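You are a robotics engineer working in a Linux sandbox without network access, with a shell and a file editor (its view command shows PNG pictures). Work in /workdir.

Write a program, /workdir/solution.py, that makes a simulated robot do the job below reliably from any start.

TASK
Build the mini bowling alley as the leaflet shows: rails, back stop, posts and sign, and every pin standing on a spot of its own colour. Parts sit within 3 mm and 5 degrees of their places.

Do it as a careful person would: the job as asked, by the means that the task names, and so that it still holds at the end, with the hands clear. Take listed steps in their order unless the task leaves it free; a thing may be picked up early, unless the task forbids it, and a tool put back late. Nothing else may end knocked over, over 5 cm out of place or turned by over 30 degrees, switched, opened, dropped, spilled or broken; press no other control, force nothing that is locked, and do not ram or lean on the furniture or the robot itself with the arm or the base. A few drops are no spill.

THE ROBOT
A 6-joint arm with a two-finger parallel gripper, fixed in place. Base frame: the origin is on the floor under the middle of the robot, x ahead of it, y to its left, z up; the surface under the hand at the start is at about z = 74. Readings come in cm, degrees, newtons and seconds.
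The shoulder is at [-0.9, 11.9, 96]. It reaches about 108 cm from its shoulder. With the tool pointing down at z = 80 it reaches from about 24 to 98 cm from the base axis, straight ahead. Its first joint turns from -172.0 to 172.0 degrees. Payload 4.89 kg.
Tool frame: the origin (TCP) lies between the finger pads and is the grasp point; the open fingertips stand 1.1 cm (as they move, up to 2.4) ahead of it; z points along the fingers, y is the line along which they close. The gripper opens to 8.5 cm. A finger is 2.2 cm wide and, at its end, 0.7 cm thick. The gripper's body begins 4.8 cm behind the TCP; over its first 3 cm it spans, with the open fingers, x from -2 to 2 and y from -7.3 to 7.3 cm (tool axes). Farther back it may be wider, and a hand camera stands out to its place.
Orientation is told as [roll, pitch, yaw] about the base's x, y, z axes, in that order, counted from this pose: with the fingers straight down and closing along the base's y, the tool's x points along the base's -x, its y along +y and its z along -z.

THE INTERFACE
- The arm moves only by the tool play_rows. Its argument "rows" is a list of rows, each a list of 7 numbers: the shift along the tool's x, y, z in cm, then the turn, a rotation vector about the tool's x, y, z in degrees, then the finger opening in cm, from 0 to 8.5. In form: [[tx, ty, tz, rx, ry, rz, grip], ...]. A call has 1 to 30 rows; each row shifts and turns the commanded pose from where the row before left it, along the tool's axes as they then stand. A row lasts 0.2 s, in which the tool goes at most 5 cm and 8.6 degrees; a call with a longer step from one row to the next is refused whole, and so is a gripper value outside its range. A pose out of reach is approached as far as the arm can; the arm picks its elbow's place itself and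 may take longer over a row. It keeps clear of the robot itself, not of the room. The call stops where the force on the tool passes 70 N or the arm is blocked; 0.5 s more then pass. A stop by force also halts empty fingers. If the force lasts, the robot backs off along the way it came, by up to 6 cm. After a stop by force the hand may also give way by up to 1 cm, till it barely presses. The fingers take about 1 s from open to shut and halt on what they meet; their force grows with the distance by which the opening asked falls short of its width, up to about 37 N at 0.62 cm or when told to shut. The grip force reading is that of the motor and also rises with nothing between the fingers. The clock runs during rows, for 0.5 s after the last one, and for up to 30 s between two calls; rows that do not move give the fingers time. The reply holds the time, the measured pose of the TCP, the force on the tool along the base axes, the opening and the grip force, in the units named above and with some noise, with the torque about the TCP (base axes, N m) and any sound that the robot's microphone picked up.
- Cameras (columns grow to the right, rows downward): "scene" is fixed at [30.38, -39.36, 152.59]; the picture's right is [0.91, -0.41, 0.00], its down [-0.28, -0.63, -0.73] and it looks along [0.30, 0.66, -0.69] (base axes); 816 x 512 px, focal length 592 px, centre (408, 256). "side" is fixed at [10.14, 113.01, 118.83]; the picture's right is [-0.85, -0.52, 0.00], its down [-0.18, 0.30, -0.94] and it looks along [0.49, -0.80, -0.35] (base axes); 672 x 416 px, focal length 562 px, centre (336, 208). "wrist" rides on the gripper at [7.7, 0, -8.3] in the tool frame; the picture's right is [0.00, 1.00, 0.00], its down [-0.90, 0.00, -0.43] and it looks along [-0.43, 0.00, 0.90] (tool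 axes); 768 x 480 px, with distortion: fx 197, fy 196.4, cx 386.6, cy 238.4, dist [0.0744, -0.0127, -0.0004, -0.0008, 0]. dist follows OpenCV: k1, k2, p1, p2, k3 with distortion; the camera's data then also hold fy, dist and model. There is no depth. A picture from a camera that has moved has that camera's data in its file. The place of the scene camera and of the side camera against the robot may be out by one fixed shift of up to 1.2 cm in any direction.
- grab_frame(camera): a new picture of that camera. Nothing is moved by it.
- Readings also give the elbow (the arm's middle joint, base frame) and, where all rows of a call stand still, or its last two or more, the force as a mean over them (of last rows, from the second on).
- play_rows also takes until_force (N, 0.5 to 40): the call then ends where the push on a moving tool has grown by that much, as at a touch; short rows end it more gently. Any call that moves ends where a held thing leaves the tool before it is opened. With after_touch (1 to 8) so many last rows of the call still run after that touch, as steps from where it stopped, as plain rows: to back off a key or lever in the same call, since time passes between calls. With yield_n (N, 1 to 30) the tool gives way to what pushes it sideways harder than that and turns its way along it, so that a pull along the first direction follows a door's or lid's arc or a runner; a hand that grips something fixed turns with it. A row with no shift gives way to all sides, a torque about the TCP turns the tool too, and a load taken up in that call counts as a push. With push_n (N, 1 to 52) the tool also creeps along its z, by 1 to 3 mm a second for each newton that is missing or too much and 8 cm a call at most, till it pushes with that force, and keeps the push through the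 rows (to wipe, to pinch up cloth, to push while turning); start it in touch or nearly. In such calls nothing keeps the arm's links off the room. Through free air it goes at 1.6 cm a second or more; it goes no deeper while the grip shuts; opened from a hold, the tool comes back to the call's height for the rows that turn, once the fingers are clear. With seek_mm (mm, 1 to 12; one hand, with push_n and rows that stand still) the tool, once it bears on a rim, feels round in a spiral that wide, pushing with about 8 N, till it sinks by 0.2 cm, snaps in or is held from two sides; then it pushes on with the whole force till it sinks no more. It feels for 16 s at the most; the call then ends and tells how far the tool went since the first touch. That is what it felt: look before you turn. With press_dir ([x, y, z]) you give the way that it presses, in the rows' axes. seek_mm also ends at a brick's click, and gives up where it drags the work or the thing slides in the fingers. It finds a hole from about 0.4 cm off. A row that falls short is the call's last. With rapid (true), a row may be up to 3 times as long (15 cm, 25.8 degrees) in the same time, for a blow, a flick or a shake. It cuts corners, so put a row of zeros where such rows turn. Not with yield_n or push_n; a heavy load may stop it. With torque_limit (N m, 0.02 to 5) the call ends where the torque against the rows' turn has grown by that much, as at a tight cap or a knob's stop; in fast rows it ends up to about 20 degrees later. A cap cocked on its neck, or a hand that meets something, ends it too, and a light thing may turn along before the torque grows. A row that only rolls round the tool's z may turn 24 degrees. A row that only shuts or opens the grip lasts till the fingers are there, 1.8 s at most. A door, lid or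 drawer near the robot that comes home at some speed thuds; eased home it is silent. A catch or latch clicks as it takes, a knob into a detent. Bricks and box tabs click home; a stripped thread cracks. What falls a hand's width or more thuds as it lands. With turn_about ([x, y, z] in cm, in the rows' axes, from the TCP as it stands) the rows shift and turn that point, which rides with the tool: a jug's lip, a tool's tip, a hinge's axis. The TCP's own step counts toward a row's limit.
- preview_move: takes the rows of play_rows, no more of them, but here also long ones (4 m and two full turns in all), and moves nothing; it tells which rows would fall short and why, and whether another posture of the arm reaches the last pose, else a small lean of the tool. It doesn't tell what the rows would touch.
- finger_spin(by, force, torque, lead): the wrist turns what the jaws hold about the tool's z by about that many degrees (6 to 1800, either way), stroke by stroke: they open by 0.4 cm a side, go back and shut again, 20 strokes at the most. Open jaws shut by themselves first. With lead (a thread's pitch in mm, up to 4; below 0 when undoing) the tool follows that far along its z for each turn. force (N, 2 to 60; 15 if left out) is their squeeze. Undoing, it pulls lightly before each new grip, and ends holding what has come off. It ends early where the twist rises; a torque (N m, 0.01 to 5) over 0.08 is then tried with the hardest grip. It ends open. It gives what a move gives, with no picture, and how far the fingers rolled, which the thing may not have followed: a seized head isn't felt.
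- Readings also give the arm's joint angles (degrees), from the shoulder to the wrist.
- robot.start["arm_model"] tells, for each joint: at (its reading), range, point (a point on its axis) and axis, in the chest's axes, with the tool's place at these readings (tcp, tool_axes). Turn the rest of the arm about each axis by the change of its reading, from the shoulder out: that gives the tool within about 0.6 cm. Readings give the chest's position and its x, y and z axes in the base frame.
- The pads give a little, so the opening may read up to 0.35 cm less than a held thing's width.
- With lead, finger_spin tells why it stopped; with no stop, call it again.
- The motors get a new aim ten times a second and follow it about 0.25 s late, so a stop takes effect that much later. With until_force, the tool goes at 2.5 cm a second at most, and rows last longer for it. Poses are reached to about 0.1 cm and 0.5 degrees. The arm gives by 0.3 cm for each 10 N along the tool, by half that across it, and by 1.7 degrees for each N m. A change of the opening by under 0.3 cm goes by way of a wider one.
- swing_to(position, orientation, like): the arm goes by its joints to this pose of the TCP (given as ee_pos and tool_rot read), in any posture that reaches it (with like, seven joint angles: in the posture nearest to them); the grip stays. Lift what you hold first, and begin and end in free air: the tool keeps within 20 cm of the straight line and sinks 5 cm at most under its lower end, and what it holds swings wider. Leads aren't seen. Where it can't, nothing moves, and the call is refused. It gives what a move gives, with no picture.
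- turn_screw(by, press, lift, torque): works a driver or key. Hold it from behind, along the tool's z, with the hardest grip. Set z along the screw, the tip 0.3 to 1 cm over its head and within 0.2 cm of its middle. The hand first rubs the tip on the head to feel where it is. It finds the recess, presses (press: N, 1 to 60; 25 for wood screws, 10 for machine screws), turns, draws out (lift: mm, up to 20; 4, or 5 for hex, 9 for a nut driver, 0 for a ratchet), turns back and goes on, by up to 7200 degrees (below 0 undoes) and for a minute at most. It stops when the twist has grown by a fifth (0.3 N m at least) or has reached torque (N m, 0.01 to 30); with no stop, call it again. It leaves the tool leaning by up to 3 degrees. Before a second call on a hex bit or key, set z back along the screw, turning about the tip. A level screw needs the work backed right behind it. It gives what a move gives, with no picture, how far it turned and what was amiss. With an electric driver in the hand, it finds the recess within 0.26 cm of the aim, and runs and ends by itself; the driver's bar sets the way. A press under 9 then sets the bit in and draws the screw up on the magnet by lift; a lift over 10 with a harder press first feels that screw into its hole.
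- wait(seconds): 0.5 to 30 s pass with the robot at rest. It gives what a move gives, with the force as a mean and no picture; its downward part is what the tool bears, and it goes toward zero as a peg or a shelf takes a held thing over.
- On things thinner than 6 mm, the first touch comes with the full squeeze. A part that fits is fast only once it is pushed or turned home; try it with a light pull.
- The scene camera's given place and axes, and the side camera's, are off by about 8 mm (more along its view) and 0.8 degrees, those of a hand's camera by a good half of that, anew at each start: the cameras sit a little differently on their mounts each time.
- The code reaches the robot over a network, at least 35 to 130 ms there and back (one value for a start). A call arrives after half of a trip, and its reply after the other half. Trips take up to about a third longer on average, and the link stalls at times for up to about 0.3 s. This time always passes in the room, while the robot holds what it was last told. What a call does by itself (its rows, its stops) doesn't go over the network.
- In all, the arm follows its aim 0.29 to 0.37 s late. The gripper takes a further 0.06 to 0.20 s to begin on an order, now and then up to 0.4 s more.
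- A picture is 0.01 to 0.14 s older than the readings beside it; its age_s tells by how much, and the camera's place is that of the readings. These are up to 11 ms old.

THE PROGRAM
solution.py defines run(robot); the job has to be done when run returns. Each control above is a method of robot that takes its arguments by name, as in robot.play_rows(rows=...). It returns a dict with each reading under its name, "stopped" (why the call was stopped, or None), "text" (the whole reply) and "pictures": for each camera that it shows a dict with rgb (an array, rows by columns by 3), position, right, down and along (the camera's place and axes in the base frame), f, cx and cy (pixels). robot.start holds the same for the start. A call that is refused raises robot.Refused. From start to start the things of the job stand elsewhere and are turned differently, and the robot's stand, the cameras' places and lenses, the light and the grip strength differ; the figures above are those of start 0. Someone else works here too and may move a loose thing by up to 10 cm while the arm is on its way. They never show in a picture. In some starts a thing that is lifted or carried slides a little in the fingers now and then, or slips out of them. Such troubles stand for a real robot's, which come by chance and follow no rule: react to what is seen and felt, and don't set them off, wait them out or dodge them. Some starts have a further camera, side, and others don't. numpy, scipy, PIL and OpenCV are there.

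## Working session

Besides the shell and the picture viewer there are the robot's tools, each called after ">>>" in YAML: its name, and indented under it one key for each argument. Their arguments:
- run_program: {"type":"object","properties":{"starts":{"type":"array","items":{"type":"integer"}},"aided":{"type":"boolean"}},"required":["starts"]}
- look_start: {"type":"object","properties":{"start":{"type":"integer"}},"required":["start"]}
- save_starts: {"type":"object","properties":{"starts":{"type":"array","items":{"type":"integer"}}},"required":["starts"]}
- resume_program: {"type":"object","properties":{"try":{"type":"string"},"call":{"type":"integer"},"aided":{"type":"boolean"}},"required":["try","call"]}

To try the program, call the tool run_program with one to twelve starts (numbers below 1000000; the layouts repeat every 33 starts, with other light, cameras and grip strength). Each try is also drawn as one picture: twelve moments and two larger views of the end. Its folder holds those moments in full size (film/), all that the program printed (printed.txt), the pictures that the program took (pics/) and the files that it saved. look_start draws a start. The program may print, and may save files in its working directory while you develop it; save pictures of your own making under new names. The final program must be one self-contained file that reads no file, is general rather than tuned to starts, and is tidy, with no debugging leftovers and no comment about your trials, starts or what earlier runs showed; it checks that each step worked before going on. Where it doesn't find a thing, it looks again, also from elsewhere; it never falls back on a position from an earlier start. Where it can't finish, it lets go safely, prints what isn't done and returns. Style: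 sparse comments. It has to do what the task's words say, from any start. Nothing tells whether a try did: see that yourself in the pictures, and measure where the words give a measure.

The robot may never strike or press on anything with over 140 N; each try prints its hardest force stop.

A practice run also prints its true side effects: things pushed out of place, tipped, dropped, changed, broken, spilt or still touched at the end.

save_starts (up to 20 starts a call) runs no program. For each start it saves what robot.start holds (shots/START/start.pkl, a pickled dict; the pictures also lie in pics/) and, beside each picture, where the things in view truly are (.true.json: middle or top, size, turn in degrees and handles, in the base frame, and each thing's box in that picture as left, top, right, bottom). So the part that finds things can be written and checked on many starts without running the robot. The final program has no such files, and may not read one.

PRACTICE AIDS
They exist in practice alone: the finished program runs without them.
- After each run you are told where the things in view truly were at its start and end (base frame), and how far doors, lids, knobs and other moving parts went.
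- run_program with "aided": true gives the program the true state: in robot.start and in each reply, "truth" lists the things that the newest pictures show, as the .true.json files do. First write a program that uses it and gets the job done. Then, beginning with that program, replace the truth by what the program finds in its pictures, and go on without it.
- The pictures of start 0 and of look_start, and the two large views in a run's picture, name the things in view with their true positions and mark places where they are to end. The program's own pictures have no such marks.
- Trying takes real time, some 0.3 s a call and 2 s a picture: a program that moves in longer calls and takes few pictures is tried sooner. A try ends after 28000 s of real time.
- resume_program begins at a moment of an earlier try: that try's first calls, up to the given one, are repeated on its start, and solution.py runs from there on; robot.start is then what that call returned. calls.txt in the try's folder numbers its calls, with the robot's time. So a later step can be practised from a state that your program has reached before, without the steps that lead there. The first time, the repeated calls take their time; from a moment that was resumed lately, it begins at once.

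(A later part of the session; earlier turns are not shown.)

```bash
cd /workdir && cat p/30_lane.py p/50_find.py p/60_room.py
```

```text
# ---------------------------------------------------------------- the lane

SPOTS = np.array([(4.5 * (i - (3 - row) / 2), -12.88 + 3.897 * row, 0) for row in range(4) for i in range(4 - row)])
SPOT_COLOURS = [ROWS[row] for row in range(4) for _ in range(4 - row)]
SPOT_RADIUS = 1.65
LANE_RISE = 2.3
GROOVE_X, GROOVE_MIDDLE, GROOVE_DEPTH = 9.8, 0.73, 0.9
HOLE_X, HOLE_Y, HOLE_DEPTH = 7.0, -20.0, 3.0
SLOT_Y = -16.75
LANE_BOXES = (((-11, -22, -2), (11, 22, 0)), ((-9, -21.3, 0), (9, -18.7, HOLE_DEPTH)))
SLEEVE_DEPTH = 4.05
MAT_SPAN = -11.8, 21.0, 43.0


def search_lane(view, middle, reach, cell):
    """The best match of the spots' pattern in a picture, as (score from 0 to 1, the lane's pose)."""
    steps = np.arange(-reach, reach, cell)
    points = grid(middle[0] + steps, middle[1] + steps, [middle[2]])[:, :, 0]
    chroma, clear = view.sample(view.chroma, points), view.sample(view.clear, points)
    inner = disc(1.2 / cell)
    outer = disc(2.7 / cell)
    gap = disc(2.0 / cell)
    outer -= np.pad(gap, (len(outer) - len(gap)) // 2)
    maps = {}
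    for colour in ROWS:
        within, around = (cv2.filter2D(paint(chroma, colour) * clear, -1, mask / mask.sum()) for mask in (inner, outer))
        maps[colour] = np.maximum(within - 1.5 * around, 0)
    hub, best = SPOTS.mean(0), (0.0, None)
    for angle in np.arange(0, 360, 8 * cell):
        R = turn(angle * Z)
        score = sum(shifted(maps[colour], R @ (spot - hub) / cell) for spot, colour in zip(SPOTS, SPOT_COLOURS))
        if score.max() / len(SPOTS) > best[0]:
            best = score.max() / len(SPOTS), Pose(points[peak(score)] - R @ hub, R)
    return best


def spot_pixels(view, lane, slack=0.1):
    """The indices and the pixels of the spots that show whole."""
    found = [(i, find_circle(view, spot, SPOT_RADIUS, (0.5,) * 3, slack=slack)) for i, spot in enumerate(lane.at(SPOTS))]
    found = [(i, centre) for i, centre in found if centre is not None and view.paint(SPOT_COLOURS[i], centre) > 0.5]
    return [i for i, _ in found], view.pixel(np.reshape([centre for _, centre in found], (-1, 3)))


def calibrate(views, lanes, mount):
    """Fits the camera's place on the hand and the lane's pose to the spots in several views."""
    lane = lanes[0]
    for slack in (0.35, 0.1):
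        seen = [spot_pixels(view, guess, slack) for view, guess in zip(views, lanes)]

        def misses(v):
            spots = lane.varied(np.r_[v[6:9], 0, 0, v[9]]).at(SPOTS)
            for view in views:
                view.pose = view.tool @ mount.varied(v[:6])
            return np.concatenate([(view.pixel(spots[which]) - pixels).ravel()
                                   for view, (which, pixels) in zip(views, seen)] + [0.1 * v[:6]])

        fit = least_squares(misses, np.zeros(10), loss='soft_l1', f_scale=0.3)
        error = np.sqrt(np.mean(misses(fit.x) ** 2))
        mount, lane = mount.varied(fit.x[:6]), lane.varied(np.r_[fit.x[6:9], 0, 0, fit.x[9]])
        lanes = [lane] * len(views)
    good = sum(len(which) >= 6 for which, _ in seen) >= 4 and error < 0.6
    return (mount, lane) if good else None


def track_lane(views, lane):
    """The lane's pose after a small shift on the table, or None where too few spots show."""
    for _ in range(2):
        seen = [(view, *spot_pixels(view, lane)) for view in views]
        if len({i for _, which, _ in seen for i in which}) < 4:
            return None

        def misses(v):
            spots = lane.varied([v[0], v[1], 0, 0, 0, v[2]]).at(SPOTS)
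            return np.concatenate([(view.pixel(spots[which]) - pixels).ravel() for view, which, pixels in seen])

        v = least_squares(misses, np.zeros(3), loss='soft_l1', f_scale=0.3).x
        lane = lane.varied([v[0], v[1], 0, 0, 0, v[2]])
    return lane


# ---------------------------------------------------------------- finding things

STAND_HEIGHT = 5.5
TABLE_PATCH, LANE_PATCH = (84, 132), (64, 96)
FACE_PROOF = 0.62


class Thing:
    def __init__(self, kind, pose):
        self.kind, self.pose, self.place = kind, pose, None
        self.moves, self.rechecked = 0, False

    @property
    def balls(self):
        balls = self.kind.balls()
        return np.c_[self.pose.at(balls[:, :3]), balls[:, 3]]

    @property
    def middle(self):
        return self.balls[:, :3].mean(0)

    @property
    def upright(self):
        return self.pose.z[2] > 0.9

    @property
    def floor(self):
        return self.pose.p[2] if self.upright else self.pose.at([2 * Z, self.kind.holds[0] * Z])[:, 2].min() - self.kind.radius

    def touches(self, other):
        if norm(self.pose.p - other.pose.p) > 30:
            return False
        balls = self.balls
        return min((solid.distance(balls[:, :3]) - balls[:, 3]).min() for solid in other.kind.solids(other.pose)) < 0.3

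    def overlaps(self, other):
        return min(solid.distance(self.balls[:, :3]).min() for solid in other.kind.solids(other.pose)) < 0.2


def fit_at_rest(views, thing, leeway=0.05):
    """A rod refitted as it stands or lies on its floor, and what share of its outline the views confirm."""
    views = nearest_views(views, thing.middle)
    if not views:
        return thing.pose, 0.0
    if thing.upright:
        pose, support = thing.kind.fit_top(views, thing.pose)
        if not support:
            pose, support = thing.kind.fit(views, thing.pose, (2, 2, leeway, 5 * leeway, 5 * leeway))
            return max((pose, support), thing.kind.fit_top(views, pose), key=lambda fit: fit[1])
        return pose, support
    return thing.kind.fit(views, Pose(thing.pose.p, axes(thing.pose.z, Z)), (leeway, 2, 2, 20, 10 * leeway))


def has_gone(views, thing, least=0.45):
    views = nearest_views(views, thing.middle)
    if thing.upright and thing.kind.fit_top(views, thing.pose)[1]:
        return False
    covers = [thing.kind.cover(view, thing.pose) for view in views]
    covers = [cover for cover in covers if cover is not None]
    return bool(covers) and np.percentile(covers, 70) < least


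def off_the_spots(view, lane, colour):
    weight = view.clear * open_to(view.chroma, colour)
    for spot in lane.at(SPOTS[np.array(SPOT_COLOURS) == colour]):
        rim = spot + (SPOT_RADIUS + 0.1) * heading(np.arange(0, 360, 20))
        if view.pose.local(rim)[:, 2].min() > 2:
            cv2.fillConvexPoly(weight, np.round(view.pixel(rim)).astype(np.int32), 0)
    return weight


def search_rods(views, lane, frame, size, kind, count, others):
    """Up to `count` rods of a kind, standing or lying in a patch of the table, apart from these other things."""
    floors = [TABLE, MAT, lane.p[2]]
    volume = Volume(views, lambda view: paint(view.chroma, kind.colour), frame, size,
                    lambda view: off_the_spots(view, lane, kind.colour))
    guesses = kind.search(volume, 90, floors, 0.4) + kind.search(volume, 0, floors, 0.45)
    rivals = []
    for _, guess in sorted(guesses, key=lambda guess: -guess[0]):
        rough = Thing(kind, guess)
        if sum(support > 0.6 for support, _ in rivals) >= 4 * count \
                or any(rough.overlaps(thing) for support, thing in rivals if support > 0.6):
            continue
        poses = [guess] if rough.upright else [guess, guess @ Pose(kind.length * Z, turn(180 * X))]
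        for pose, floor in itertools.product(poses, floors):
            thing = Thing(kind, pose.moved((floor - rough.floor) * Z))
            if len(nearest_views(views, thing.middle)) > 1 and abs(floor - rough.floor) < 1.5:
                thing.pose, support = fit_at_rest(views, thing)
                rivals.append((support, thing))
    found = []
    for support, thing in sorted(rivals, key=lambda rival: -rival[0]):
        if len(found) < count and support > 0.36 and not has_gone(views, thing) \
                and not any(thing.overlaps(other) for other in found + others):
            loose, better = fit_at_rest(views, thing, leeway=0.5)
            found.append(Thing(kind, loose if better > support + 0.08 else thing.pose))
    return found


def update_pins(views, lane, frame, size, things):
    """The things, with their pins refitted, dropped where they have gone, and added to from a patch of the table."""
    sure, doubtful = [], []
    for thing in things:
        if thing.kind in PINS.values() and len(nearest_views(views, thing.middle)) > 1:
            pose, support = fit_at_rest(views, thing)
            if support < 0.4:
                doubtful += [] if has_gone(views, thing) else [thing]
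                continue
            thing.pose = pose
        sure.append(thing)
    for colour, kind in PINS.items():
        lacking = SPOT_COLOURS.count(colour) - sum(thing.kind is kind for thing in sure)
        if lacking:
            found = search_rods(views, lane, frame, size, kind, lacking, sure)
            found += [thing for thing in doubtful if thing.kind is kind and not any(map(thing.overlaps, found))]
            sure += found[:lacking]
    return sure


def find_posts(views, wood, lane, count, others, fixtures):
    """Up to `count` posts, standing or else lying or leaning, apart from these other things and the fixtures."""
    solids = [Solid(lane, *box) for box in LANE_BOXES] + [solid for thing in others for solid in thing.kind.solids(thing.pose)]
    posts = [thing for thing in others if thing.kind is POST]

    def in_the_open(pose):
        axis = pose.at(POST.balls()[:, :3])
        return np.median(np.min([solid.distance(axis) for solid in solids] + [solid.distance(axis) - 2 for solid in fixtures], 0)) > 0.1

    def proven(fits, proof):
        return [Thing(POST, pose) for pose, support in sorted(fits, key=lambda fit: -fit[1]) if support > proof and in_the_open(pose)]

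    guesses = POST.search(wood, 90, [MAT, lane.p[2]], 0.55, 50) if count else []
    found = distinct(proven([fit_at_rest(views, Thing(POST, pose)) for _, pose in guesses], 0.3), count, posts)
    if len(found) < count:
        thin, floors = Volume(views, View.thin_wood, lane, TABLE_PATCH), [TABLE, MAT, MAT + 0.8, lane.p[2], lane.p[2] + 0.8]
        guesses = [pose for slope in (0, 10, 20, 31, 43, 56, 70) for _, pose in POST.search(thin, slope, floors, 0.25, 60)]
        fits = [POST.fit_fallen(views, pose) for pose in guesses if in_the_open(pose)]
        found += distinct(proven(fits, 0.6), count - len(found), found + posts)
    return found


def find_racks(wood, known):
    """The low wooden racks on the mat, as solids, apart from these known ones."""
    cells = grid(*map(np.arange, wood.shape), [0])[:, :, 0] * wood.CELL
    found = wood.level(MAT + 1.6) > 0.38
    points = wood.frame.at(cells[found] + (MAT + 0.9) * Z)
    found[found] = np.min([solid.distance(points) for solid in known], 0) > 0.7
    boxes = [(cells[box][0, 0], cells[box][-1, -1]) for box in find_objects(label(found)[0])]
    return [Solid(wood.frame, low + MAT * Z, high + (MAT + 2.4) * Z, 0.2) for low, high in boxes if 0.5 < norm(high - low) < 14]


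def distinct(guesses, count, others):
    """The first `count` of these things that are not just another reading of an earlier one or of these other things."""
    found = []
    for thing in guesses:
        gaps = [solid.distance(thing.balls[:, :3]) for other in found + others for solid in other.kind.solids(other.pose)]
        if len(found) < count and (not gaps or np.mean(np.min(gaps, 0) < 1.5) < 0.4):
            found.append(thing)
    return found


def find_standing(speckle, kind, count, others):
    return distinct([Thing(kind, pose) for _, pose in itertools.islice(kind.search(speckle, 0.45), 8)], count, others)


def find_fallen(views, speckle, lane, kind, count, others):
    """Up to `count` panels of a kind in any pose, told by their outline. The likelier headings are tried first."""
    fits = []
    for yaw in 90 * (kind is RAIL) + np.array([0, 25, -25, 50, -50, 77, -77]):
        angles = yaw + np.add.outer([0, 180] if kind is RAIL else [0], np.arange(-13, 13.1, 24 / kind.half)).ravel()
        lines = Volume(views, lambda view: view.lines(lane.R @ heading(yaw)), lane, LANE_PATCH)
        searches = [kind.search(speckle, 0.2, roll, angles, top=3.7) for roll in range(-60, 61, 15)]
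        searches += [kind.search_flat(lines, roll, angles, floors) for roll in (-90, -76, 76, 90)
                     for floors in ([TABLE + 0.2, MAT + 0.2], [76.0, 76.4, 76.8], np.arange(77.2, 82.1, 0.4))]
        fits += [kind.fit_face(views, pose) for search in searches for _, pose in itertools.islice(search, 4)]
        good = [Thing(kind, pose) for pose, support in sorted(fits, key=lambda fit: -fit[1]) if support > FACE_PROOF]
        found = distinct(good, count, others)
        found += find_standing(speckle, kind, count - len(found), others + found)
        if len(found) == count:
            break
    return found


def find_sign(views, frame, size):
    volume = Volume(views, lambda view: paint(view.chroma, 'teal'), frame, size)
    face = grid(np.linspace(-5.5, 5.5, 6), [0], [0.5, 1.2, 4.0, 4.7]).reshape(-1, 3)
    weights, around = np.r_[np.full(24, 1 / 24), np.full(24, -0.3 / 24)], SIGN.MIDDLE + (face - SIGN.MIDDLE) * [1.3, 1, 2.4]
    fits = []
    for roll in (90, 60, 35):
        model = Pose(0.8 * Z, turn(roll * X))
        guesses = volume.search(model.at(np.r_[face, around]), weights, np.arange(0, 360, 4), np.arange(TABLE, 81, 0.8), 0.3)
        fits += [SIGN.fit_face(views, pose @ model) for _, pose in itertools.islice(guesses, 1)]
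    pose, support = max(fits, key=lambda fit: fit[1], default=(None, 0))
    if support > FACE_PROOF and askew(pose):
        return [Thing(SIGN, pose)]
    for _, pose in volume.search(np.r_[face, face[::2] + 2 * Y, face[1::2] - 2 * Y], weights, np.arange(0, 180, 4),
                                 [TABLE, MAT, frame.p[2]], 0.1):
        return [Thing(SIGN, pose)]
    return []


def surface_points(views):
    """Points in space from the features that neighbouring views share."""
    sift, features, points = cv2.SIFT_create(500), [], []
    for view in views:
        grey = cv2.cvtColor(view.rgb, cv2.COLOR_RGB2GRAY).astype(np.uint8)
        keys, looks = sift.detectAndCompute(grey, (view.clear * 255).astype(np.uint8))
        if len(keys) > 5:
            features.append((view.pose.p, view.ray([key.pt for key in keys]), looks))
    for (a, rays_a, looks_a), (b, rays_b, looks_b) in itertools.combinations(features, 2):
        for best, second in cv2.BFMatcher().knnMatch(looks_a, looks_b, k=2) if norm(a - b) < 24 else []:
            rays = np.array([rays_a[best.queryIdx], rays_b[best.trainIdx]])
            if best.distance < 0.8 * second.distance and angle_between(*rays) > 8:
                point, miss = meet(np.array([a, b]), rays)
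                if miss[0] < 0.08 and (point - a) @ rays[0] > 5:
                    points.append(point)
    return np.reshape(points, (-1, 3))


def find_leaflet(views):
    """The leaflet's frame (x along its foot, y into it, z up its face) and its half width, or None."""
    points = surface_points(views)
    points = points[(points[:, 2] > TABLE + 8) & (points[:, 2] < TABLE + 30)]
    if len(points) < 30:
        return None
    trios = points[np.random.default_rng(0).integers(len(points), size=(400, 3))]
    normals = unit(np.cross(trios[:, 1] - trios[:, 0], trios[:, 2] - trios[:, 0]))
    near = np.abs(((points - trios[:, :1]) * normals[:, None]).sum(-1)) < 0.4
    face = points[near[np.argmax(near.sum(1) * (np.abs(normals[:, 2]) < 0.8) * (norm(normals) > 0.5))]]
    if len(face) < 30:
        return None
    normal = np.linalg.svd(face - face.mean(0), full_matrices=False)[2][2]
    normal *= np.sign(normal @ (face.mean(0) - views[0].pose.p))
    along = unit(np.cross(normal, Z))
    frame = Pose(face.mean(0), axes(np.cross(along, normal), along))
    low, high = np.percentile(frame.local(face)[:, 0], [1, 99])
    return frame @ Pose([(low + high) / 2, 0, (TABLE - frame.p[2]) / frame.z[2]]), (high - low) / 2 + 1.3


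def find_stand_end(views, level, start):
    """Where the wooden stand ends beyond one end of the leaflet; a wide guess where it does not show."""
    along = start + np.sign(start) * np.arange(0, 12, 0.1)
    points = level.at(grid(along, [5, 7, 9], [STAND_HEIGHT])[:, :, 0])
    for view in nearest_views(views, points[50, 1]):
        if level.local(view.pose.p)[0] / start > 1 and view.sees(points).all():
            wood = np.median(np.maximum(strength(view.sample(view.chroma, points), 'wood'), 0), 1)
            inner, outer = wood[5:20].mean(), np.median(wood[-25:])
            if inner > outer + 0.12:
                return along[np.argmax(np.cumsum(wood - (inner + outer) / 2))]
    return along[85]


# ---------------------------------------------------------------- getting about

class Room:
    """Knows what stands on the table, and takes the hand about without touching it."""

    def __init__(self, robot):
        self.arm = Arm(robot)
        self.kin = self.arm.kin
        self.lane, self.things, self.fixtures, self.racks, self.misses = None, [], [], [], []
        self.held = self.grip = self.gauge = self.origin = self.first_sight = None

    def fence_off(self, views, leaflet, half):
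        """Keeps the hand off the leaflet, its stand, and the wall and the sill behind them."""
        level = Pose(leaflet.p, axes(Z, leaflet.x))
        low, high = (find_stand_end(views, level, side * half) for side in (-1, 1))
        self.fixtures = [Solid(leaflet, (-half, 0, 6), (half, 25, 40)), Solid(level, (low, 3, 0), (high, 30, STAND_HEIGHT)),
                         Solid(level, (-200, 24, 0), (200, 99, 99)), Solid(level, (-200, 21, 28), (200, 99, 99))]

    @property
    def furniture(self):
        return self.fixtures + [Solid(self.lane, *box) for box in LANE_BOXES if self.lane]

    def floor_under(self, point):
        x, y, _ = self.lane.local(point)
        return MAT if MAT_SPAN[0] < x < MAT_SPAN[1] and abs(y) < MAT_SPAN[2] else TABLE

    def clearance(self, p, R, opening, floor, target=None):
        """The least gap, at each of these poses of the tool, between the hand with its load and all else.

        The fingers may touch the target, and they alone may come down to a floor below the mat.
        """
        balls = hand_balls(opening)
        if self.held:
            load = self.held.kind.balls()
            balls = np.r_[balls, np.c_[self.grip.local(load[:, :3]), load[:, 3]]]
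        points = np.concatenate([p[..., None, :] + balls[:, :3] @ np.swapaxes(R, -1, -2), self.kin.solve(p, R)[3]], -2)
        gaps = points[..., 2] - max(floor, MAT)
        gaps[..., :FINGER_BALLS] = points[..., :FINGER_BALLS, 2] - floor
        solids = [(solid, 0) for solid in self.furniture + self.racks]
        for thing in self.things:
            if thing is not self.held:
                solids += [(solid, FINGER_BALLS * (thing is target)) for solid in thing.kind.solids(thing.pose)]
        for solid, first in solids:
            if solid.distance(p).min() < 32:
                gaps[..., first:] = np.minimum(gaps[..., first:], solid.distance(points[..., first:, :]))
        return (gaps - np.r_[balls[:, 3], 6, 6, 6]).min(-1)

    def rate(self, tools, backs, opening, floor=MAT, target=None):
        """How much room the hand has on its straight way in to each pose, from `back` beside it; -inf out of reach."""
        p, R = np.array([tool.p for tool in tools]), np.array([tool.R for tool in tools])
        p = p[:, None] + np.reshape(backs, (-1, 1, 3)) * np.array([0, 0.12, 0.3, 0.6, 1])[:, None]
        R = np.broadcast_to(R[:, None], p.shape + (3,))
        rooms = np.full(len(p), -np.inf)
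        within = self.kin.spare(p, R).min(1) > 0.3
        if within.any():
            rooms[within] = self.clearance(p[within], R[within], opening, floor, target).min(1)
        return rooms

    def ways(self, start, goal):
        yield [goal]
        for pull, rise in itertools.product((0, 8, 18), (0, 5, 11, 20)):
            height = max(start.p[2], goal.p[2]) + rise
            yield [end.moved((height - end.p[2]) * Z - pull * self.outward(end.p)) for end in (start, goal)] + [goal]

    def outward(self, point):
        return unit((point - self.kin.base) * [1, 1, 0])

    def travel(self, goal):
        start, options = self.arm.aim, []
        opening = self.arm.opening if self.held else max(self.arm.opening, self.arm.grip)
        for way in self.ways(start, goal):
            legs = [self.kin.between(a, b, int(norm(b.p - a.p) / 1.5 + self.kin.between(a, b, 1)[2] / 5) + 1)
                    for a, b in zip([start] + way, way)]
            p, R = np.concatenate([[start.p]] + [leg[0] for leg in legs]), np.concatenate([[start.R]] + [leg[1] for leg in legs])
            if self.kin.spare(p, R)[1:].min() < -0.5:
                continue
            gaps = self.clearance(p, R, opening, TABLE + 5)
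            wanted = np.minimum(gaps[0] + 0.08 * norm(p - start.p), gaps[-1] + 0.08 * norm(p - goal.p))
            options.append(((gaps - np.minimum(wanted, 1.8)).min(), way))
            if options[-1][0] > -0.15:
                break
        shortfall, way = max(options, key=lambda option: option[0], default=(-np.inf, None))
        if shortfall < -1.2:
            raise Trouble('no free way for the hand')
        self.go(*way, step=3.0 if self.held else 4.5)

    def go(self, *goals, step=2.0):
        if not self.arm.move(*goals, step=step):
            raise Trouble(f'a move was stopped: {self.arm.stopped}')

    def station(self, eye, points, facings=np.arange(0, 360, 30), leans=(0, 20, 40), pulls=np.arange(0, 33, 3)):
        """A pose of the tool that puts the camera at or near `eye` with these points in the open, or None."""
        mount, out = self.arm.mount, self.outward(eye)
        turns = [turn(lean * np.cross(out, Z)) @ axes(-Z, -heading(facing)) for lean in leans for facing in facings]
        wide, tall = (1.0, 0.4) if np.ndim(points) == 1 else (1.55, 0.55)
        for pull in pulls:
            tools = [Pose(eye - pull * out - R @ mount.p, R) for R in turns]
            sights = np.array([(tool @ mount).local(np.atleast_2d(points)) for tool in tools])
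            across, down = sights[..., :2].T / np.maximum(sights[..., 2].T, 1e-3)
            fine = ((np.abs(across) < wide) & (np.abs(down + 0.4) < tall)).all(0)
            fine &= self.rate(tools, 0 * Z, self.arm.grip, TABLE + 5) > 1.5
            if fine.any():
                return min(itertools.compress(tools, fine),
                           key=lambda tool: self.kin.between(self.arm.aim, tool, 1)[2] + 4 * angle_between(tool.z, -Z))

    def pictures(self, sights, **options):
        """Views from as many of these (eye, point) pairs as can be reached."""
        views = []
        for eye, point in sights:
            tool = self.station(eye, point, **options)
            if tool:
                self.travel(tool)
                views.append(self.arm.picture())
        return views

    def look_round(self, point, count=4, height=24):
        first = bearing(self.arm.aim.p - point)
        return self.pictures([(point + 10 * heading(first + 360 * i / count) + height * Z, point) for i in range(count)])

    def follow_lane(self, views):
        """Takes up any shift of the board, which lies loose, with all that is built on it."""
        lane, hub = track_lane(views, self.lane), self.lane.at(SPOTS.mean(0))
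        for view in sorted(views, key=lambda view: norm(view.pose.p - hub))[:2]:
            if not lane:
                score, guess = search_lane(view, hub, 22, 0.3)
                lane = score > 0.3 and track_lane(views, guess)
        if lane and (norm(lane.at(SPOTS) - self.lane.at(SPOTS)).max() > 0.08 or angle_between(lane.x, self.lane.x) > 0.3):
            for thing in self.things:
                if thing.place:
                    thing.pose = lane @ self.lane.inverse() @ thing.pose
            self.lane = lane
        return bool(lane)
```

```bash
cd /workdir && sed -n 1,330p p/70_job.py
```

```text
# ---------------------------------------------------------------- the job

class Place:
    def __init__(self, name, kind, at, yaw=0):
        self.name, self.kind, self.pose = name, kind, Pose(at, turn(yaw * Z))


Pick = namedtuple('Pick', 'room tool back opening grip hold')
SIDES = ((-1, 'left'), (1, 'right'))
RAIL_PLACES = [Place(f'{name} rail', RAIL, (side * GROOVE_X, GROOVE_MIDDLE, -GROOVE_DEPTH), 90) for side, name in SIDES]
BACK_PLACE = Place('back stop', BACK_STOP, (0, SLOT_Y, 0))
POST_PLACES = [Place(f'{name} post', POST, (side * HOLE_X, HOLE_Y, 0)) for side, name in SIDES]
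SIGN_PLACE = Place('sign', SIGN, (0, HOLE_Y, POST.length - SLEEVE_DEPTH))
PIN_PLACES = [Place(f'{colour} pin on spot {i + 1}', PINS[colour], SPOTS[i]) for i, colour in enumerate(SPOT_COLOURS)]
STAGES = [RAIL_PLACES, [BACK_PLACE], POST_PLACES, [SIGN_PLACE], PIN_PLACES[:7], PIN_PLACES[7:]]
PARKING = np.array([(0, 11, 0), (-4.5, 16, 0), (4.5, 16, 0), (-4.5, 7, 0), (4.5, 7, 0)])
DECK = Solid(Pose(), (-GROOVE_X, SLOT_Y, 0), (GROOVE_X, 5, 9))
# Where a panel that fell flat is laid so that a finger gets under its top edge: on the rear block, or on the rails' slopes.
PROPS = {RAIL: [Pose((-8.4 * side, -3.3, 1.75), axes(side * X, Y - 0.087 * Z)) for side in (-1, 1)],
         BACK_STOP: [Pose((0.9, 3.25, 2.5), axes(0.31 * Z - Y, side * X)) for side in (-1, 1)]}


class Job(Room):
    def build(self):
        self.find_lane()
        for stage in STAGES:
            self.work_on(stage)
        for _ in range(3):
            self.inspect()
            if not any(map(self.empty, STAGES)):
                break
            for stage in STAGES:
                self.work_on(stage)

    def empty(self, places):
        return [place for place in places if not any(thing.place is place for thing in self.things)]

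    def loose(self, kind):
        return [thing for thing in self.things if thing.kind is kind and not thing.place]

    def work_on(self, stage):
        kind = stage[0].kind
        if self.empty({BACK_STOP: RAIL_PLACES, SIGN: POST_PLACES}.get(kind, [])):
            return
        step = self.set_post if kind is POST else self.set_pin if isinstance(kind, Rod) else self.set_panel
        setbacks, upset = 0, False
        if stage is STAGES[4] and self.empty(stage):
            self.look_at_lane()
        for _ in range(12 + 5 * len(stage)):
            if not self.empty(stage) or setbacks > 6 + len(stage):
                break
            try:
                if upset:
                    self.look_again(kind, setbacks)
                upset = False
                if self.empty(stage):
                    step(self.empty(stage))
            except Trouble as trouble:
                print(f'{kind.name if len(stage) < 3 else "pin"}: {trouble}')
                setbacks, upset = setbacks + 1, True
                self.let_go()

    # ---- looking

    def find_lane(self):
        """Finds the lane, fits the camera's place on the hand to it, and surveys the table."""
        middle = np.r_[self.kin.base[:2] + [25, 0], TABLE + LANE_RISE]
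        views = [View(picture) for picture in self.arm.robot.start['pictures'].values()]
        score, lane = max((search_lane(view, middle, 90, 0.6) for view in views), key=lambda found: found[0])
        for direction in (0, 35, 70, -35, -70):
            if score > 0.42:
                break
            point = np.r_[self.kin.base[:2], middle[2]] + 58 * heading(direction)
            for view in self.pictures([(point + 38 * Z, point)]):
                score, lane = search_lane(view, point, 60, 0.5)
        if score <= 0.42:
            raise Trouble('the lane is not in sight')
        views, lanes = [], []
        for facing, back, height, lean in ((0, 0, 24, 0), (-85, 7, 21, 22), (-85, -5, 21, -18), (0, 7, 21, 22),
                                           (85, -5, 21, -18), (85, 7, 21, 22)):
            hub = lane.at(SPOTS.mean(0))
            ahead = heading(bearing(self.outward(hub)) + facing)
            R = turn(lean * np.cross(ahead, Z)) @ axes(-Z, -ahead)
            tool = Pose(hub + height * Z - back * ahead - R @ self.arm.mount.p, R)
            if self.kin.spare(tool.p, R) > 0:
                self.travel(tool)
                view = self.arm.picture()
                score, found = search_lane(view, hub, 16, 0.25)
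                if score > 0.42:
                    lane = found
                    views.append(view)
                    lanes.append(lane)
        self.calibrate(views, lanes)
        self.go(self.arm.aim.moved((TABLE + 22 - self.arm.aim.p[2]) * Z))
        survey = self.sweep(0)
        self.calibrate(views + survey, [self.lane] * len(views + survey))
        leaflet = find_leaflet(survey)
        if leaflet:
            self.fence_off(survey, *leaflet)
        self.take_stock(survey)
        if len(self.things) < sum(map(len, STAGES)):
            self.take_stock(self.sweep(1), upset=True)

    def calibrate(self, views, lanes):
        fitted = views and calibrate(views, lanes, self.arm.mount)
        if not fitted:
            raise Trouble('the spots could not be measured')
        self.arm.mount, self.lane = fitted

    def sweep(self, variant):
        """Pictures of all the table round the lane; each variant takes them from other places."""
        columns = np.array([-8, 4, 16]) - 7 * (variant % 3)
        rows = np.arange(-48, 53, 14) + 7 * (variant % 2)
        rows = rows if self.lane.local(self.arm.aim.p)[1] < 0 else rows[::-1]
        points = self.lane.at([(x, y, 0) for i, y in enumerate(rows) for x in columns[::1 if i % 2 else -1]])
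        facings = bearing(self.lane.y) + np.array([0, 180])
        return self.pictures([(point + 28 * Z, point) for point in points], facings=facings, leans=(0,)) \
            if variant == 0 else self.pictures([(point + 30 * Z, point) for point in points])

    def take_stock(self, views, upset=False):
        """Finds anew all that is not yet in its place. What does not show is kept where it was last seen."""
        known = [thing for thing in self.things if not thing.place and thing.kind not in PINS.values()]
        self.things = update_pins(views, self.lane, self.lane, TABLE_PATCH,
                                  [thing for thing in self.things if thing.place or thing.kind in PINS.values()])
        speckle = self.empty(RAIL_PLACES + [BACK_PLACE]) and Volume(views, View.speckle, self.lane, TABLE_PATCH)
        for places in filter(None, map(self.empty, STAGES[:2])):
            kind = places[0].kind
            wanted = kind, len(places), self.things + [thing for thing in known if thing.kind is not kind]
            self.things += find_fallen(views, speckle, self.lane, *wanted) if upset else find_standing(speckle, *wanted)
        del speckle
        if self.empty([SIGN_PLACE]):
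            self.things += find_sign(views, self.lane, TABLE_PATCH)
        wood = Volume(views, lambda view: paint(view.chroma, 'wood'), self.lane, TABLE_PATCH)
        self.things += find_posts(views, wood, self.lane, len(self.empty(POST_PLACES)), self.things, self.fixtures)
        for places in filter(None, map(self.empty, STAGES[:4])):
            kind = places[0].kind
            kept = [thing for thing in known if thing.kind is kind and not (kind is POST and has_gone(views, thing))]
            self.things += distinct(kept, len(places) - len(self.loose(kind)), self.things)
        if not self.empty(RAIL_PLACES):
            self.racks = find_racks(wood, self.furniture + [solid for thing in self.things for solid in thing.kind.solids(thing.pose)])

    def look_again(self, kind, setbacks):
        if kind in PINS.values():
            self.look_at_pins(np.r_[self.arm.aim.p[:2], TABLE + 4])
            if self.racks and sum(thing.kind in PINS.values() for thing in self.things) == len(SPOTS):
                return
        views = self.sweep(setbacks)
        self.follow_lane(views)
        self.take_stock(views, upset=True)

    def look_at_lane(self):
        hub = self.lane.at(SPOTS.mean(0))
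        for eye in ((0, 6, 24), (0, 14, 26), (-6, 8, 30)):
            if self.follow_lane(self.pictures([(hub + self.lane.R @ eye, hub)])):
                return

    def look_at_pins(self, point):
        views = self.look_round(point)
        if views:
            self.follow_lane(views)
            self.things = update_pins(views, self.lane, Pose(point), (50, 50), self.things)
            self.judge_pins()

    def judge_pins(self):
        for pin in self.things:
            if pin.kind in PINS.values():
                foot = self.lane.local(pin.pose.p)
                homes = [place for place in PIN_PLACES if place.kind is pin.kind and norm((foot - place.pose.p)[:2]) < 0.2]
                pin.place = homes[0] if homes and angle_between(pin.pose.z, Z) < 4 else None

    def look_at_panel(self, panel):
        """Measures a panel from places straight over its top edge. Returns whether it showed there."""
        kind, views, taken = panel.kind, [], 0
        if askew(panel.pose):
            views = self.look_round(panel.middle, 4, 21)
            self.follow_lane(views)
            panel.pose, support = kind.fit_face(views, panel.pose) if views else (panel.pose, 0)
            if askew(panel.pose) or support < FACE_PROOF:
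                return support > FACE_PROOF
            panel.pose, views = kind.levelled(panel.pose), []
        for i, height in enumerate(np.repeat(np.arange(11 + kind.half / 2.4, 32, 3), 2)):
            below = panel.pose.at(kind.top(kind.holds[0] / 3) + (4.5 if i % 2 else -4.5) * X)
            facings = bearing(panel.pose.y) + np.add.outer([0, 180], [0, 15, -15]).ravel()
            ends = panel.pose.at(kind.top(kind.ends + [-1, 1]))
            for view in self.pictures([(below + height * Z, ends)], facings=facings, leans=(0, 15), pulls=(0,)):
                self.follow_lane([view])
                taken, pose = taken + 1, kind.line_up(view, panel.pose, (1.0, 0.5))
                if pose:
                    panel.pose = pose
                    views += [view] if abs(pose.local(view.pose.p)[1]) < 0.9 else []
            pose = len(views) > 1 and kind.locate(views, panel.pose)
            if pose:
                panel.pose = pose
                return True
            if taken - len(views) > 2:
                break
        return False

    def look_at_post(self, post):
        fallen = post.pose.z[2] < 0.99
        views = self.look_round(post.middle, 3 + 2 * fallen)
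        if not fallen:
            post.pose = Pose(post.middle) @ Pose(-POST.balls()[:, :3].mean(0))
        post.pose, support = POST.fit_fallen(views, post.pose) if fallen else fit_at_rest(views, post)
        post.rechecked = True
        if support < (0.45 if fallen else 0.2) or has_gone(views, post):
            self.things.remove(post)
            raise Trouble('it does not show where it was')
        if not post.upright:
            ends = []
            for post.pose in (post.pose, post.pose @ Pose(POST.length * Z, turn(180 * X))):
                rooms = [pick.room for pick in self.rod_picks(post) if pick.grip.z[2] < -0.4]
                ends.append((max(rooms, default=-np.inf), post.pose))
            post.pose = max(ends, key=lambda end: end[0])[1]

    def look_at_load(self):
        """Measures how the held thing sits in the fingers, and returns its pose."""
        view = self.arm.picture()
        self.follow_lane([view])
        pose = self.held.kind.locate_held(view, self.load, self.grip.at(PAD), self.first_sight)
        if pose:
            self.grip = pose.inverse() @ self.arm.pose
        return self.load

    @property
    def load(self):
        return self.arm.pose @ self.grip.inverse()

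    def inspect(self):
        """Takes as not done whatever has left its place. The back stop tells of the rails, and the sign of the posts."""
        for panel in [thing for thing in self.things if thing.place in (BACK_PLACE, SIGN_PLACE)]:
            pose = panel.pose
            if not self.look_at_panel(panel):
                panel.pose = pose
            elif not self.seated(panel, panel.place):
                panel.place = None
        self.look_at_pins(self.lane.at(SPOTS.mean(0) + 3 * Y + 4 * Z))

    # ---- taking and letting go

    def take(self, thing, tool, back, gauge, lift, grazing=False, rise=0 * Z):
        """Goes in from `back` beside this pose of the tool, grips the thing where it is `gauge` thick, and lifts it."""
        opening, self.gauge = self.arm.grip, gauge
        self.travel(tool.moved(back))
        reached = self.arm.move(tool, step=0.5, force=6)
        if grazing and norm(self.arm.pose.p - tool.p) < 0.5:
            if reached:
                self.arm.move(tool @ Pose(0.3 * Z), step=0.2, force=4)
            reached = self.arm.move(self.arm.aim @ Pose(0.12 * Z))
        if reached:
            met = thing.pose.inverse() @ self.arm.pose
            self.arm.hand(0)
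            if norm(rise) > 0.1:
                self.arm.move(self.arm.aim.moved(rise), step=0.8)
        if not reached or not self.gripping:
            self.misses.append(tool)
            self.arm.hand(opening)
            self.go(self.arm.aim.moved(back))
            raise Trouble('it was not between the fingers' if reached else 'the hand met something on its way in')
        meant = thing.pose.inverse() @ tool
        self.held, self.origin, thing.place = thing, self.arm.aim, None
        self.grip = Pose(met.p - meant.y * meant.local(met.p)[1], meant.R @ turn(rotvec_of(meant.R.T @ met.R) * Y))
        self.first_sight = self.arm.picture(), self.load
        if lift:
            self.go(self.arm.aim.moved(lift * Z), step=1.2)

    @property
    def gripping(self):
        return abs(self.arm.opening - self.gauge) < 0.36

    def lower(self, goal, force, gentle=1.0):
        """Lowers the load till it bears, slowly over the last stretch. Returns how far above the goal it stopped."""
        if self.arm.aim.p[2] < goal.p[2] + gentle or self.arm.move(goal.moved(gentle * Z), step=0.5, force=force):
            self.arm.move(goal.moved(-0.5 * Z), step=0.2, force=force)
        if not self.gripping:
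            raise Trouble('it slipped out')
        return self.arm.pose.p[2] - goal.p[2]

    def release(self, back, margin=1.7):
        thing, self.held = self.held, None
        thing.pose = self.load
        self.arm.hand(min(self.gauge + margin, 8.5))
        self.go(self.arm.aim.moved(back), step=1.5)

    def let_go(self):
        """Puts back what the hand still holds, and draws the hand clear."""
        self.arm.play(np.zeros((2, 6)))
        if self.held and self.gripping:
            try:
                self.go(self.arm.aim.moved(4 * Z))
                self.travel(self.origin.moved(6 * Z))
                self.lower(self.origin, 6)
            except Trouble:
                self.arm.move(self.arm.aim.moved(-20 * Z), force=5)
            self.release(-4 * self.arm.aim.z)
        elif self.held:
            self.things.remove(self.held)
            self.held = None
        self.arm.move(self.arm.aim.moved(max(TABLE + 14 - self.arm.aim.p[2], 0) * Z), force=10)

    def best_setting(self, poses, grip, rise, opening):
        """Of these poses for a thing, the one that leaves the hand most room, as (room, pose)."""
        held, self.held = self.held, None
        others, self.things = self.things, [thing for thing in self.things if thing is not held]
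        tools = [pose @ grip for pose in poses]
        rooms = np.minimum(self.rate(tools, rise * Z, opening), self.rate(tools, [-5 * tool.z for tool in tools], opening))
        self.held, self.things = held, others
        turning = [self.kin.between(self.arm.aim, tool, 1)[2] for tool in tools]
        best = np.argmax(np.minimum(rooms, 1.2) - np.array(turning) / 1000)
        return rooms[best], poses[best]

    # ---- rails, back stop and sign

    def vacant(self, panel, poses):
        """Those of these poses in the lane's frame at which no other loose thing is in the panel's way."""
        loose = [thing for thing in self.things if not thing.place and thing is not panel]
        return [pose for pose in poses if not any(map(Thing(panel.kind, self.lane @ pose).touches, loose))]

    def rate_grip(self, panel, pose, grip):
        entry = pose @ grip.entry
        floor = self.floor_under(entry.at(PAD * 2.4 + grip.opening / 2 * np.sign(-entry.y[2]) * Y))
        room = self.rate([entry], -4.5 * entry.z, grip.opening, floor, panel)[0] + 0.4 * grip.across
        missed = sum(norm(miss.p - entry.p) < 1.2 for miss in self.misses)
        return min(room, 0.8) + grip.liking - 0.2 * missed if room > -0.5 else -np.inf

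    def plan_panel(self, panel, place):
        """The best way to move a panel to its place or onto a prop, as (merit, grip, its next pose in the lane's frame)."""
        kind, options, props = panel.kind, [(-np.inf, None, None)], []
```

```bash
cd /workdir && sed -n 330,670p p/70_job.py
```

```text
        kind, options, props = panel.kind, [(-np.inf, None, None)], []
        grips = kind.grips(panel.pose)
        homes = [place.pose @ Pose(R=turn(yaw * Z)) for yaw in ((0,) if kind is RAIL else (0, 180))]
        homes = [(0, home) for home in self.vacant(panel, homes)]
        for prop in self.vacant(panel, PROPS.get(kind, [])):
            if grips[0].across and prop.y[2] * panel.pose.y[2] > 0:
                pose = self.lane @ prop
                props.append((max(self.rate_grip(panel, pose, grip) for grip in kind.grips(pose) if not grip.across), prop))
        for grip in grips:
            taking = self.rate_grip(panel, panel.pose, grip)
            for later, target in [] if taking == -np.inf else props if grip.across and kind in PROPS else homes:
                goal = self.lane @ target @ grip.tool
                room = self.rate([goal, goal], [6 * Z, -5 * goal.z], min(grip.gauge + 1.5, 8.5), TABLE, panel).min() + 0.6 * grip.across
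                turning = self.kin.between(panel.pose @ grip.entry, goal, 1)[2]
                if room > -0.5:
                    options.append((taking + min(room - 0.8, 0) + min(later, 0) - turning / 2000, grip, target))
        return max(options, key=lambda option: option[0])

    def set_panel(self, places):
        """One move toward filling these places: checks a panel that was just set, sets it true, or fetches one."""
        kind = places[0].kind
        pairs = [(panel, place) for place in places for panel in self.loose(kind)]
        near = [pair for pair in pairs if norm(self.offset(*pair).mean(0)) < 2.5 and not askew(pair[0].pose)]
        if not pairs:
            raise Trouble('not found')
        panel, place = near[0] if near else max(pairs[:len(self.loose(kind))],
                                                key=lambda pair: self.plan_panel(*pair)[0] + 2 * askew(pair[0].pose))
        if not self.look_at_panel(panel):
            self.things.remove(panel)
            raise Trouble('it does not show where it was')
        fallen, off = askew(panel.pose), self.offset(panel, place)
        if not fallen and self.seated(panel, place):
            panel.place = place
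            return
        engaged = not fallen and np.abs(off[:, :2]).max() < 1.0 and off[:, 2].max() < kind.travel - 0.35
        _, grip, target = self.plan_panel(panel, place)
        if not grip:
            raise Trouble('no room for the hand')
        if engaged:
            goal = self.lane @ target
            panel.pose = goal @ Pose(goal.local(panel.pose.p) * [1, 0, 1])
        entry, rise, interim = panel.pose @ grip.entry, panel.pose.R @ grip.rise, grip.across and kind in PROPS
        panel.pose, self.arm.grip = entry @ grip.tool.inverse(), grip.opening
        self.take(panel, entry, -4 * entry.z, grip.gauge, lift=0 if engaged else 6, grazing=interim, rise=rise)
        if interim:
            return self.lay_down(target)
        if fallen and not grip.across:
            self.square_up()
        if not engaged:
            self.travel((self.lane @ target @ self.grip).moved((kind.travel + 3) * Z))
        self.seat(target, engaged)
        self.release(-5 * self.arm.aim.z)

    def lay_down(self, target):
        panel, goal = self.held, self.lane @ target @ self.grip
        self.travel(goal.moved(4 * Z))
        self.lower(goal.moved(0.4 * Z), 4)
        self.release(-5 * goal.z, margin=0.8)
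        panel.pose = self.lane @ target

    def square_up(self):
        """Presses the held panel's lower edge on the lane, which sets it level in the fingers and tells how deep it sits."""
        poses = [self.lane @ Pose((x, 1.5, 0.4), turn(yaw * Z)) for x in (0, -4.5, 4.5) for yaw in (90, -90)]
        pose = self.best_setting(self.free(self.held, poses) or poses, self.grip, 4, self.gauge + 1.7)[1]
        goal = (pose @ self.grip).moved(-0.4 * Z)
        self.travel(goal.moved(4 * Z))
        self.grip = self.grip.moved((self.lower(goal.moved(-1.5 * Z), 9, gentle=3.5) - 1.5) * Z)
        self.go(self.arm.aim.moved(3 * Z))
        self.first_sight = self.arm.picture(), self.load

    def seated(self, panel, place):
        off = self.offset(panel, place)
        return (np.abs(off.mean(0)) < panel.kind.slack).all() and (np.abs(off[:, 1:]) < (0.55, 0.45)).all()

    def offset(self, panel, place):
        """How far the ends of a panel's top edge lie from where they belong, in the place's axes."""
        ends = panel.kind.top(panel.kind.ends)
        found = (self.lane @ place.pose).local(panel.pose.at(ends))
        return (found if panel.kind is RAIL else found[np.argsort(found[:, 0])]) - ends

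    def seat(self, target, engaged):
        """Lets the held panel down into its place, and leaves it standing true there."""
        kind = self.held.kind
        load, shift = self.load if engaged else self.look_at_load(), 0.0
        for attempt in range(7):
            height = (self.lane @ target).local(load.p)[2] if engaged else kind.travel + 0.7
            goal = self.lane @ target @ Pose(shift * X) @ self.grip
            self.go(goal.moved(height * Z))
            self.lower(goal, kind.push * (1 + 0.7 * engaged), gentle=kind.travel + 0.4)
            load = self.look_at_load()
            if (self.lane @ target).local(load.at(self.grip.p * X))[2] > 0.33 and kind is not BACK_STOP:
                self.arm.feel_for_gap(10, 4)
                load = self.look_at_load()
            foot = (self.lane @ target).local(load.at([-kind.half * X, kind.half * X]))
            along, _, height = foot.mean(0)
            if height < 0.25 and (foot[:, 2].max() < 0.45 or attempt > 1):
                self.go(self.lane @ target @ Pose([np.clip(along, -0.1, 0.1) * (kind is RAIL), 0, height]) @ self.grip)
                return
            engaged = kind is BACK_STOP and height < 2.0
            if not engaged:
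                self.go(self.arm.aim.moved((kind.travel + 0.7 - foot[:, 2].min()) * Z))
                riding = foot[0, 2] - foot[1, 2]
                shift = shift + 0.15 * np.sign(riding) if abs(riding) > 0.4 and kind is RAIL else 0.1 * (attempt + 1) * (-1) ** attempt
        raise Trouble('it does not go in')

    # ---- posts and pins

    def rod_pick(self, rod, frames, hold, tilt, margin):
        """The best way to take a rod in any of these frames about its axis, with the fingers this much wider than it."""
        opening, options = rod.kind.width(hold) + margin, []
        for frame in frames:
            tool = frame @ rod.kind.grip(hold, tilt)
            lowest = tool.at(grid([-1.1, 1.1], [-opening / 2 - 0.7, opening / 2 + 0.7], [2.4]))[..., 2].min()
            up = Z if rod.upright else frame.x / frame.x[2]
            options += [(frame, tool.moved(max(rod.floor + rod.kind.radius / 5 - lowest, 0) * up))] * int(tool.z[2] < -0.6)
        if not options:
            return Pick(-np.inf, *[None] * 5)
        frames, tools = zip(*options)
        backs = [tool.z * max(TABLE + 12 - tool.p[2], 5) / tool.z[2] for tool in tools]
        turning = np.array([self.kin.between(self.arm.aim, tool, 1)[2] for tool in tools])
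        rooms = self.rate(tools, backs, opening, rod.floor - 1, rod) - 0.3 * (1.8 - margin)
        i = np.argmax(np.minimum(rooms, 1.2) - turning / 1000)
        return Pick(rooms[i], tools[i], backs[i], opening, frames[i].inverse() @ tools[i], hold)

    def rod_picks(self, rod):
        """The best way to take a rod for each place on it and each tilt of the hand from its axis."""
        level, picks = rod.pose if rod.upright else Pose(rod.pose.p, axes(rod.pose.z, Z)), []
        if rod.upright:
            holds, tilts = rod.kind.holds[:1], (0, 15, 30, 45)
            manners = [(margin, range(0, 360, 15)) for margin in (1.8, 0.6)]
        else:
            holds, tilts = rod.kind.holds, (0, 20, 32, 45, 55, 65, 90, 115, 130, 138, 160)
            manners = [(1.8, (0, 180)), (0.6, (0, 180))] + [(0.55, (roll, -roll, 180 + roll, 180 - roll)) for roll in (14, 27)]
        for hold, tilt in itertools.product(holds, dict.fromkeys(side * tilt for tilt in tilts for side in (1, -1))):
            found = []
            for margin, rolls in manners:
                found.append(self.rod_pick(rod, [level @ Pose(R=turn(roll * Z)) for roll in rolls], hold, tilt, margin))
                if found[-1].room > (0.7 if len(found) == 1 else 0.1):
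                    break
            picks.append(max(found, key=lambda pick: pick.room))
            if tilt == 0 and picks[-1].room > 0.9:
                break
        return [pick for pick in picks if pick.room > -np.inf]

    def plan_rod(self, rod, picks, poses, least):
        """The best way to bring a rod to one of these poses with that much room, as (merit, rod, pick, pose), or None."""
        poses, plans = self.free(rod, poses), []
        for pick in picks:
            by_head = pick.hold > rod.kind.length / 2
            fitting = [pose for pose in poses if (pose @ pick.grip).z[2] < -0.4 and (by_head or pose.z[2] < 0.5)]
            if pick.room >= least and fitting:
                self.held = rod
                room, pose = self.best_setting(fitting, pick.grip, 4, rod.kind.width(pick.hold) + 1.7)
                self.held = None
                if room >= max(least, 0.2):
                    merit = min(pick.room, 1.2) + min(room, 1.2) - angle_between(pick.grip.z, -Z) / 60 + by_head
                    plans.append((merit, rod, pick, pose))
        return max(plans, key=lambda plan: plan[0], default=None)

    def free(self, rod, poses):
        others = [thing for thing in self.things if thing is not rod]
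        return [pose for pose in poses if not any(Thing(rod.kind, pose).touches(other) for other in others)]

    def standing(self, at):
        return [self.lane @ Pose(at, turn(yaw * Z)) for yaw in range(0, 360, 15)]

    def lying(self, kind):
        """Poses on the lane from which a lying rod can be stood up."""
        poses = []
        for at, yaw in itertools.product(PARKING[:3], (90, 135, 45)):
            foot = at - kind.length / 2 * heading(yaw) + kind.radius * Z
            both = [self.lane @ Pose(foot, axes(heading(yaw), up * Z)) for up in (1, -1)]
            if any(pick.room > 0.4 and pick.hold == kind.holds[0] and pick.grip.z[2] < -0.4
                   for pick in self.rod_picks(Thing(kind, both[0]))):
                poses += both
        return poses

    def choose_move(self, places):
        """Plans a rod's move to its place, else to where it can be taken better, else that of one in its way.

        A pin that lies among the spots comes first.
        """
        wanted = [rod for kind in dict.fromkeys(place.kind for place in places) for rod in self.loose(kind)]
        if not wanted:
            raise Trouble('not found')
        on_deck = [rod for kind in PINS.values() for rod in self.loose(kind) if not rod.upright and DECK.distance(self.lane.local(rod.middle)) < 0]
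        wanted, picks = on_deck if on_deck and wanted[0].kind is not POST else wanted, {}

        def best(rods, poses, least):
            picks.update({rod: self.rod_picks(rod) for rod in rods if rod not in picks})
            plans = [self.plan_rod(rod, picks[rod], poses(rod), least) for rod in rods]
            return max(filter(None, plans), key=lambda plan: plan[0], default=None)

        def park(rods, least):
            rods = [rod for rod in rods if rod.moves < 3]
            for at in PARKING:
                plan = best(rods, lambda rod: self.standing(at), least)
                if plan:
                    return plan
            return best([rod for rod in rods if not rod.upright], lambda rod: self.lying(rod.kind), least)

        blockers = [thing for thing in self.things if isinstance(thing.kind, Rod) and thing not in wanted
                    and (thing.kind is not POST or not thing.place) and any(norm(thing.middle - rod.middle) < 11 for rod in wanted)]
        blockers.sort(key=lambda thing: min(norm(thing.middle - rod.middle) for rod in wanted))
        for least in (0.4, 0.0, -0.5):
            for kind in dict.fromkeys(rod.kind for rod in wanted):
                rods = [rod for rod in wanted if rod.kind is kind]
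                for place in places:
                    plan = place.kind is kind and best(rods, lambda rod: self.standing(place.pose.p), least)
                    if plan:
                        return plan[1:], place
                plan = park(rods, least)
                if plan:
                    return plan[1:], None
            for thing in blockers:
                plan = (not thing.place or least < 0.4) and park([thing], least)
                if plan:
                    return plan[1:], None
        raise Trouble('no room for the hand')

    def take_rod(self, rod, pick, lift):
        """Checks from close by that the rod and its neighbours are as expected, and takes it."""
        tool, back, self.arm.grip = pick.tool, pick.back, pick.opening
        self.travel(tool.moved(back))
        view = self.arm.picture()
        pose, support = fit_at_rest([view], rod)
        near = [thing for thing in self.things if thing.kind in PINS.values() and norm(thing.middle - rod.middle) < 16]
        doubt = support < rod.kind.proof or norm(pose.p - rod.pose.p) > 0.9
        if doubt and has_gone([view], rod) or not rod.rechecked and (doubt or any(has_gone([view], thing, 0.25) for thing in near)):
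            rod.rechecked = True
            raise Trouble('things are not as last seen')
        pose = rod.pose if doubt else pose
        tool = tool.moved(pose.at(pick.hold * Z) - rod.pose.at(pick.hold * Z))
        rod.pose = Pose(pose.p, axes(pose.z, np.cross(pose.z, tool.y)))
        rod.moves += 1
        tool = Pose(rod.pose.at(rod.pose.local(tool.p) * [1, 0, 1]), turn(swing(tool.y, -rod.pose.y)) @ tool.R)
        self.take(rod, tool, back, rod.kind.width(pick.hold), lift)

    def put_rod(self, pose):
        """Stands or lays the held rod on the lane."""
        rod, grip = self.held, self.grip
        if not rod.upright:
            self.travel((pose @ grip).moved(10 * Z))
            self.look_at_load()
            if angle_between(grip.z, self.grip.z) > 5:
                pose = self.other_setting(pose)
        target = self.lane.inverse() @ pose
        goal = pose @ self.grip
        self.travel(goal.moved(3 * Z))
        for attempt in range(5):
            short = self.lower(goal, 4, gentle=2.3)
            if not self.arm.stopped:
                self.lower(goal.moved(-1.5 * Z), 4)
            if short > 2:
                raise Trouble('something is in its way')
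            if norm((self.load.p - pose.p)[:2]) < 0.11 or attempt == 4:
                break
            self.go(goal.moved((short + 0.8) * Z))
        self.release(-5 * self.arm.aim.z)
        rod.pose, rod.rechecked = self.lane @ target, False

    def other_setting(self, pose):
        """A pose at the same place, or else a free one, that suits the way the rod now sits in the fingers."""
        for at in [self.lane.local(pose.p) * [1, 1, 0], *PARKING]:
            poses = self.free(self.held, self.standing(at))
            room, pose = self.best_setting(poses, self.grip, 4, self.gauge + 1.7) if poses else (0, None)
            if room > 0.2:
                return pose
        raise Trouble('it has turned in the fingers')

    def set_pin(self, places):
        (pin, pick, pose), place = self.choose_move(places)
        self.take_rod(pin, pick, lift=5)
        self.put_rod(pose)
        view = self.arm.picture()
        pose, support = fit_at_rest([view], pin, leeway=0.01)
        if support > pin.kind.proof:
            pin.pose = pose
            self.judge_pins()
        if pin.place is not place or support <= pin.kind.proof:
            self.look_at_pins(pin.middle)

    def set_post(self, places):
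        for post, place in itertools.product(self.loose(POST), places):
            if post.upright and norm(self.lane.local(post.pose.p) - place.pose.p) < 0.5:
                post.place = place
                return
        for post in self.loose(POST):
            if not post.rechecked:
                self.look_at_post(post)
        (post, pick, pose), place = self.choose_move(places)
        self.take_rod(post, pick, lift=6)
        if not place:
            return self.put_rod(pose)
        # From the lane's side, the camera sees the post's foot against the mat.
        facing = max((self.lane @ Pose(place.pose.p, turn(yaw * Z)) for yaw in (90, -90)),
                     key=lambda pose: (pose @ self.grip).x @ self.lane.y)
        if self.best_setting([facing], self.grip, HOLE_DEPTH + 5, self.gauge + 1.7)[0] > 0.5:
            pose = facing
        target = self.lane.inverse() @ pose
        for shifts in HOLE_SEARCH:
            self.travel((self.lane @ target @ self.grip).moved((HOLE_DEPTH + 5) * Z))
            self.look_at_load()
            for shift in shifts:
                goal = self.lane @ target @ Pose((*shift, 0)) @ self.grip
                if self.arm.aim.p[2] < goal.p[2] + HOLE_DEPTH + 3:
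                    self.go(goal.moved((HOLE_DEPTH + 0.6) * Z))
                short = self.lower(goal.moved((HOLE_DEPTH - 0.8) * Z), 4, gentle=1.4) - 0.8
                if short < -0.6:
                    self.lower(goal, 10)
                    self.release(7 * Z)
                    post.pose = self.lane @ place.pose
                    if has_gone([self.arm.picture()], post):
                        raise Trouble('it does not stand in its hole')
                    post.place = place
                    return
                self.go(self.arm.aim.moved((0.6 - min(short, 0)) * Z))
                if short > 0.35:
                    self.grip = self.grip.moved(short * Z)
                    break
        raise Trouble('it does not go into its hole')


HOLE_SEARCH = [[(0, 0), (0, 0), (0, 0)], [(0, 0), (0.15, 0), (-0.15, 0)],
               [(0, 0), (0.15, 0.1), (-0.15, -0.1), (0.3, 0), (-0.3, 0), (-0.15, 0.1), (0.15, -0.1)],
               [(x, y) for x in (0, 0.2, -0.2, 0.4, -0.4, 0.6, -0.6) for y in (0, 0.17, -0.17)]]


def run(robot):
    job = Job(robot)
    try:
        job.build()
    except (Trouble, robot.Refused) as trouble:
        print(f'Stopped: {trouble}')
    job.let_go()
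    undone = [place.name for stage in STAGES for place in job.empty(stage)]
    print('Not done: ' + ', '.join(undone) if undone else 'The bowling alley is built.')
```

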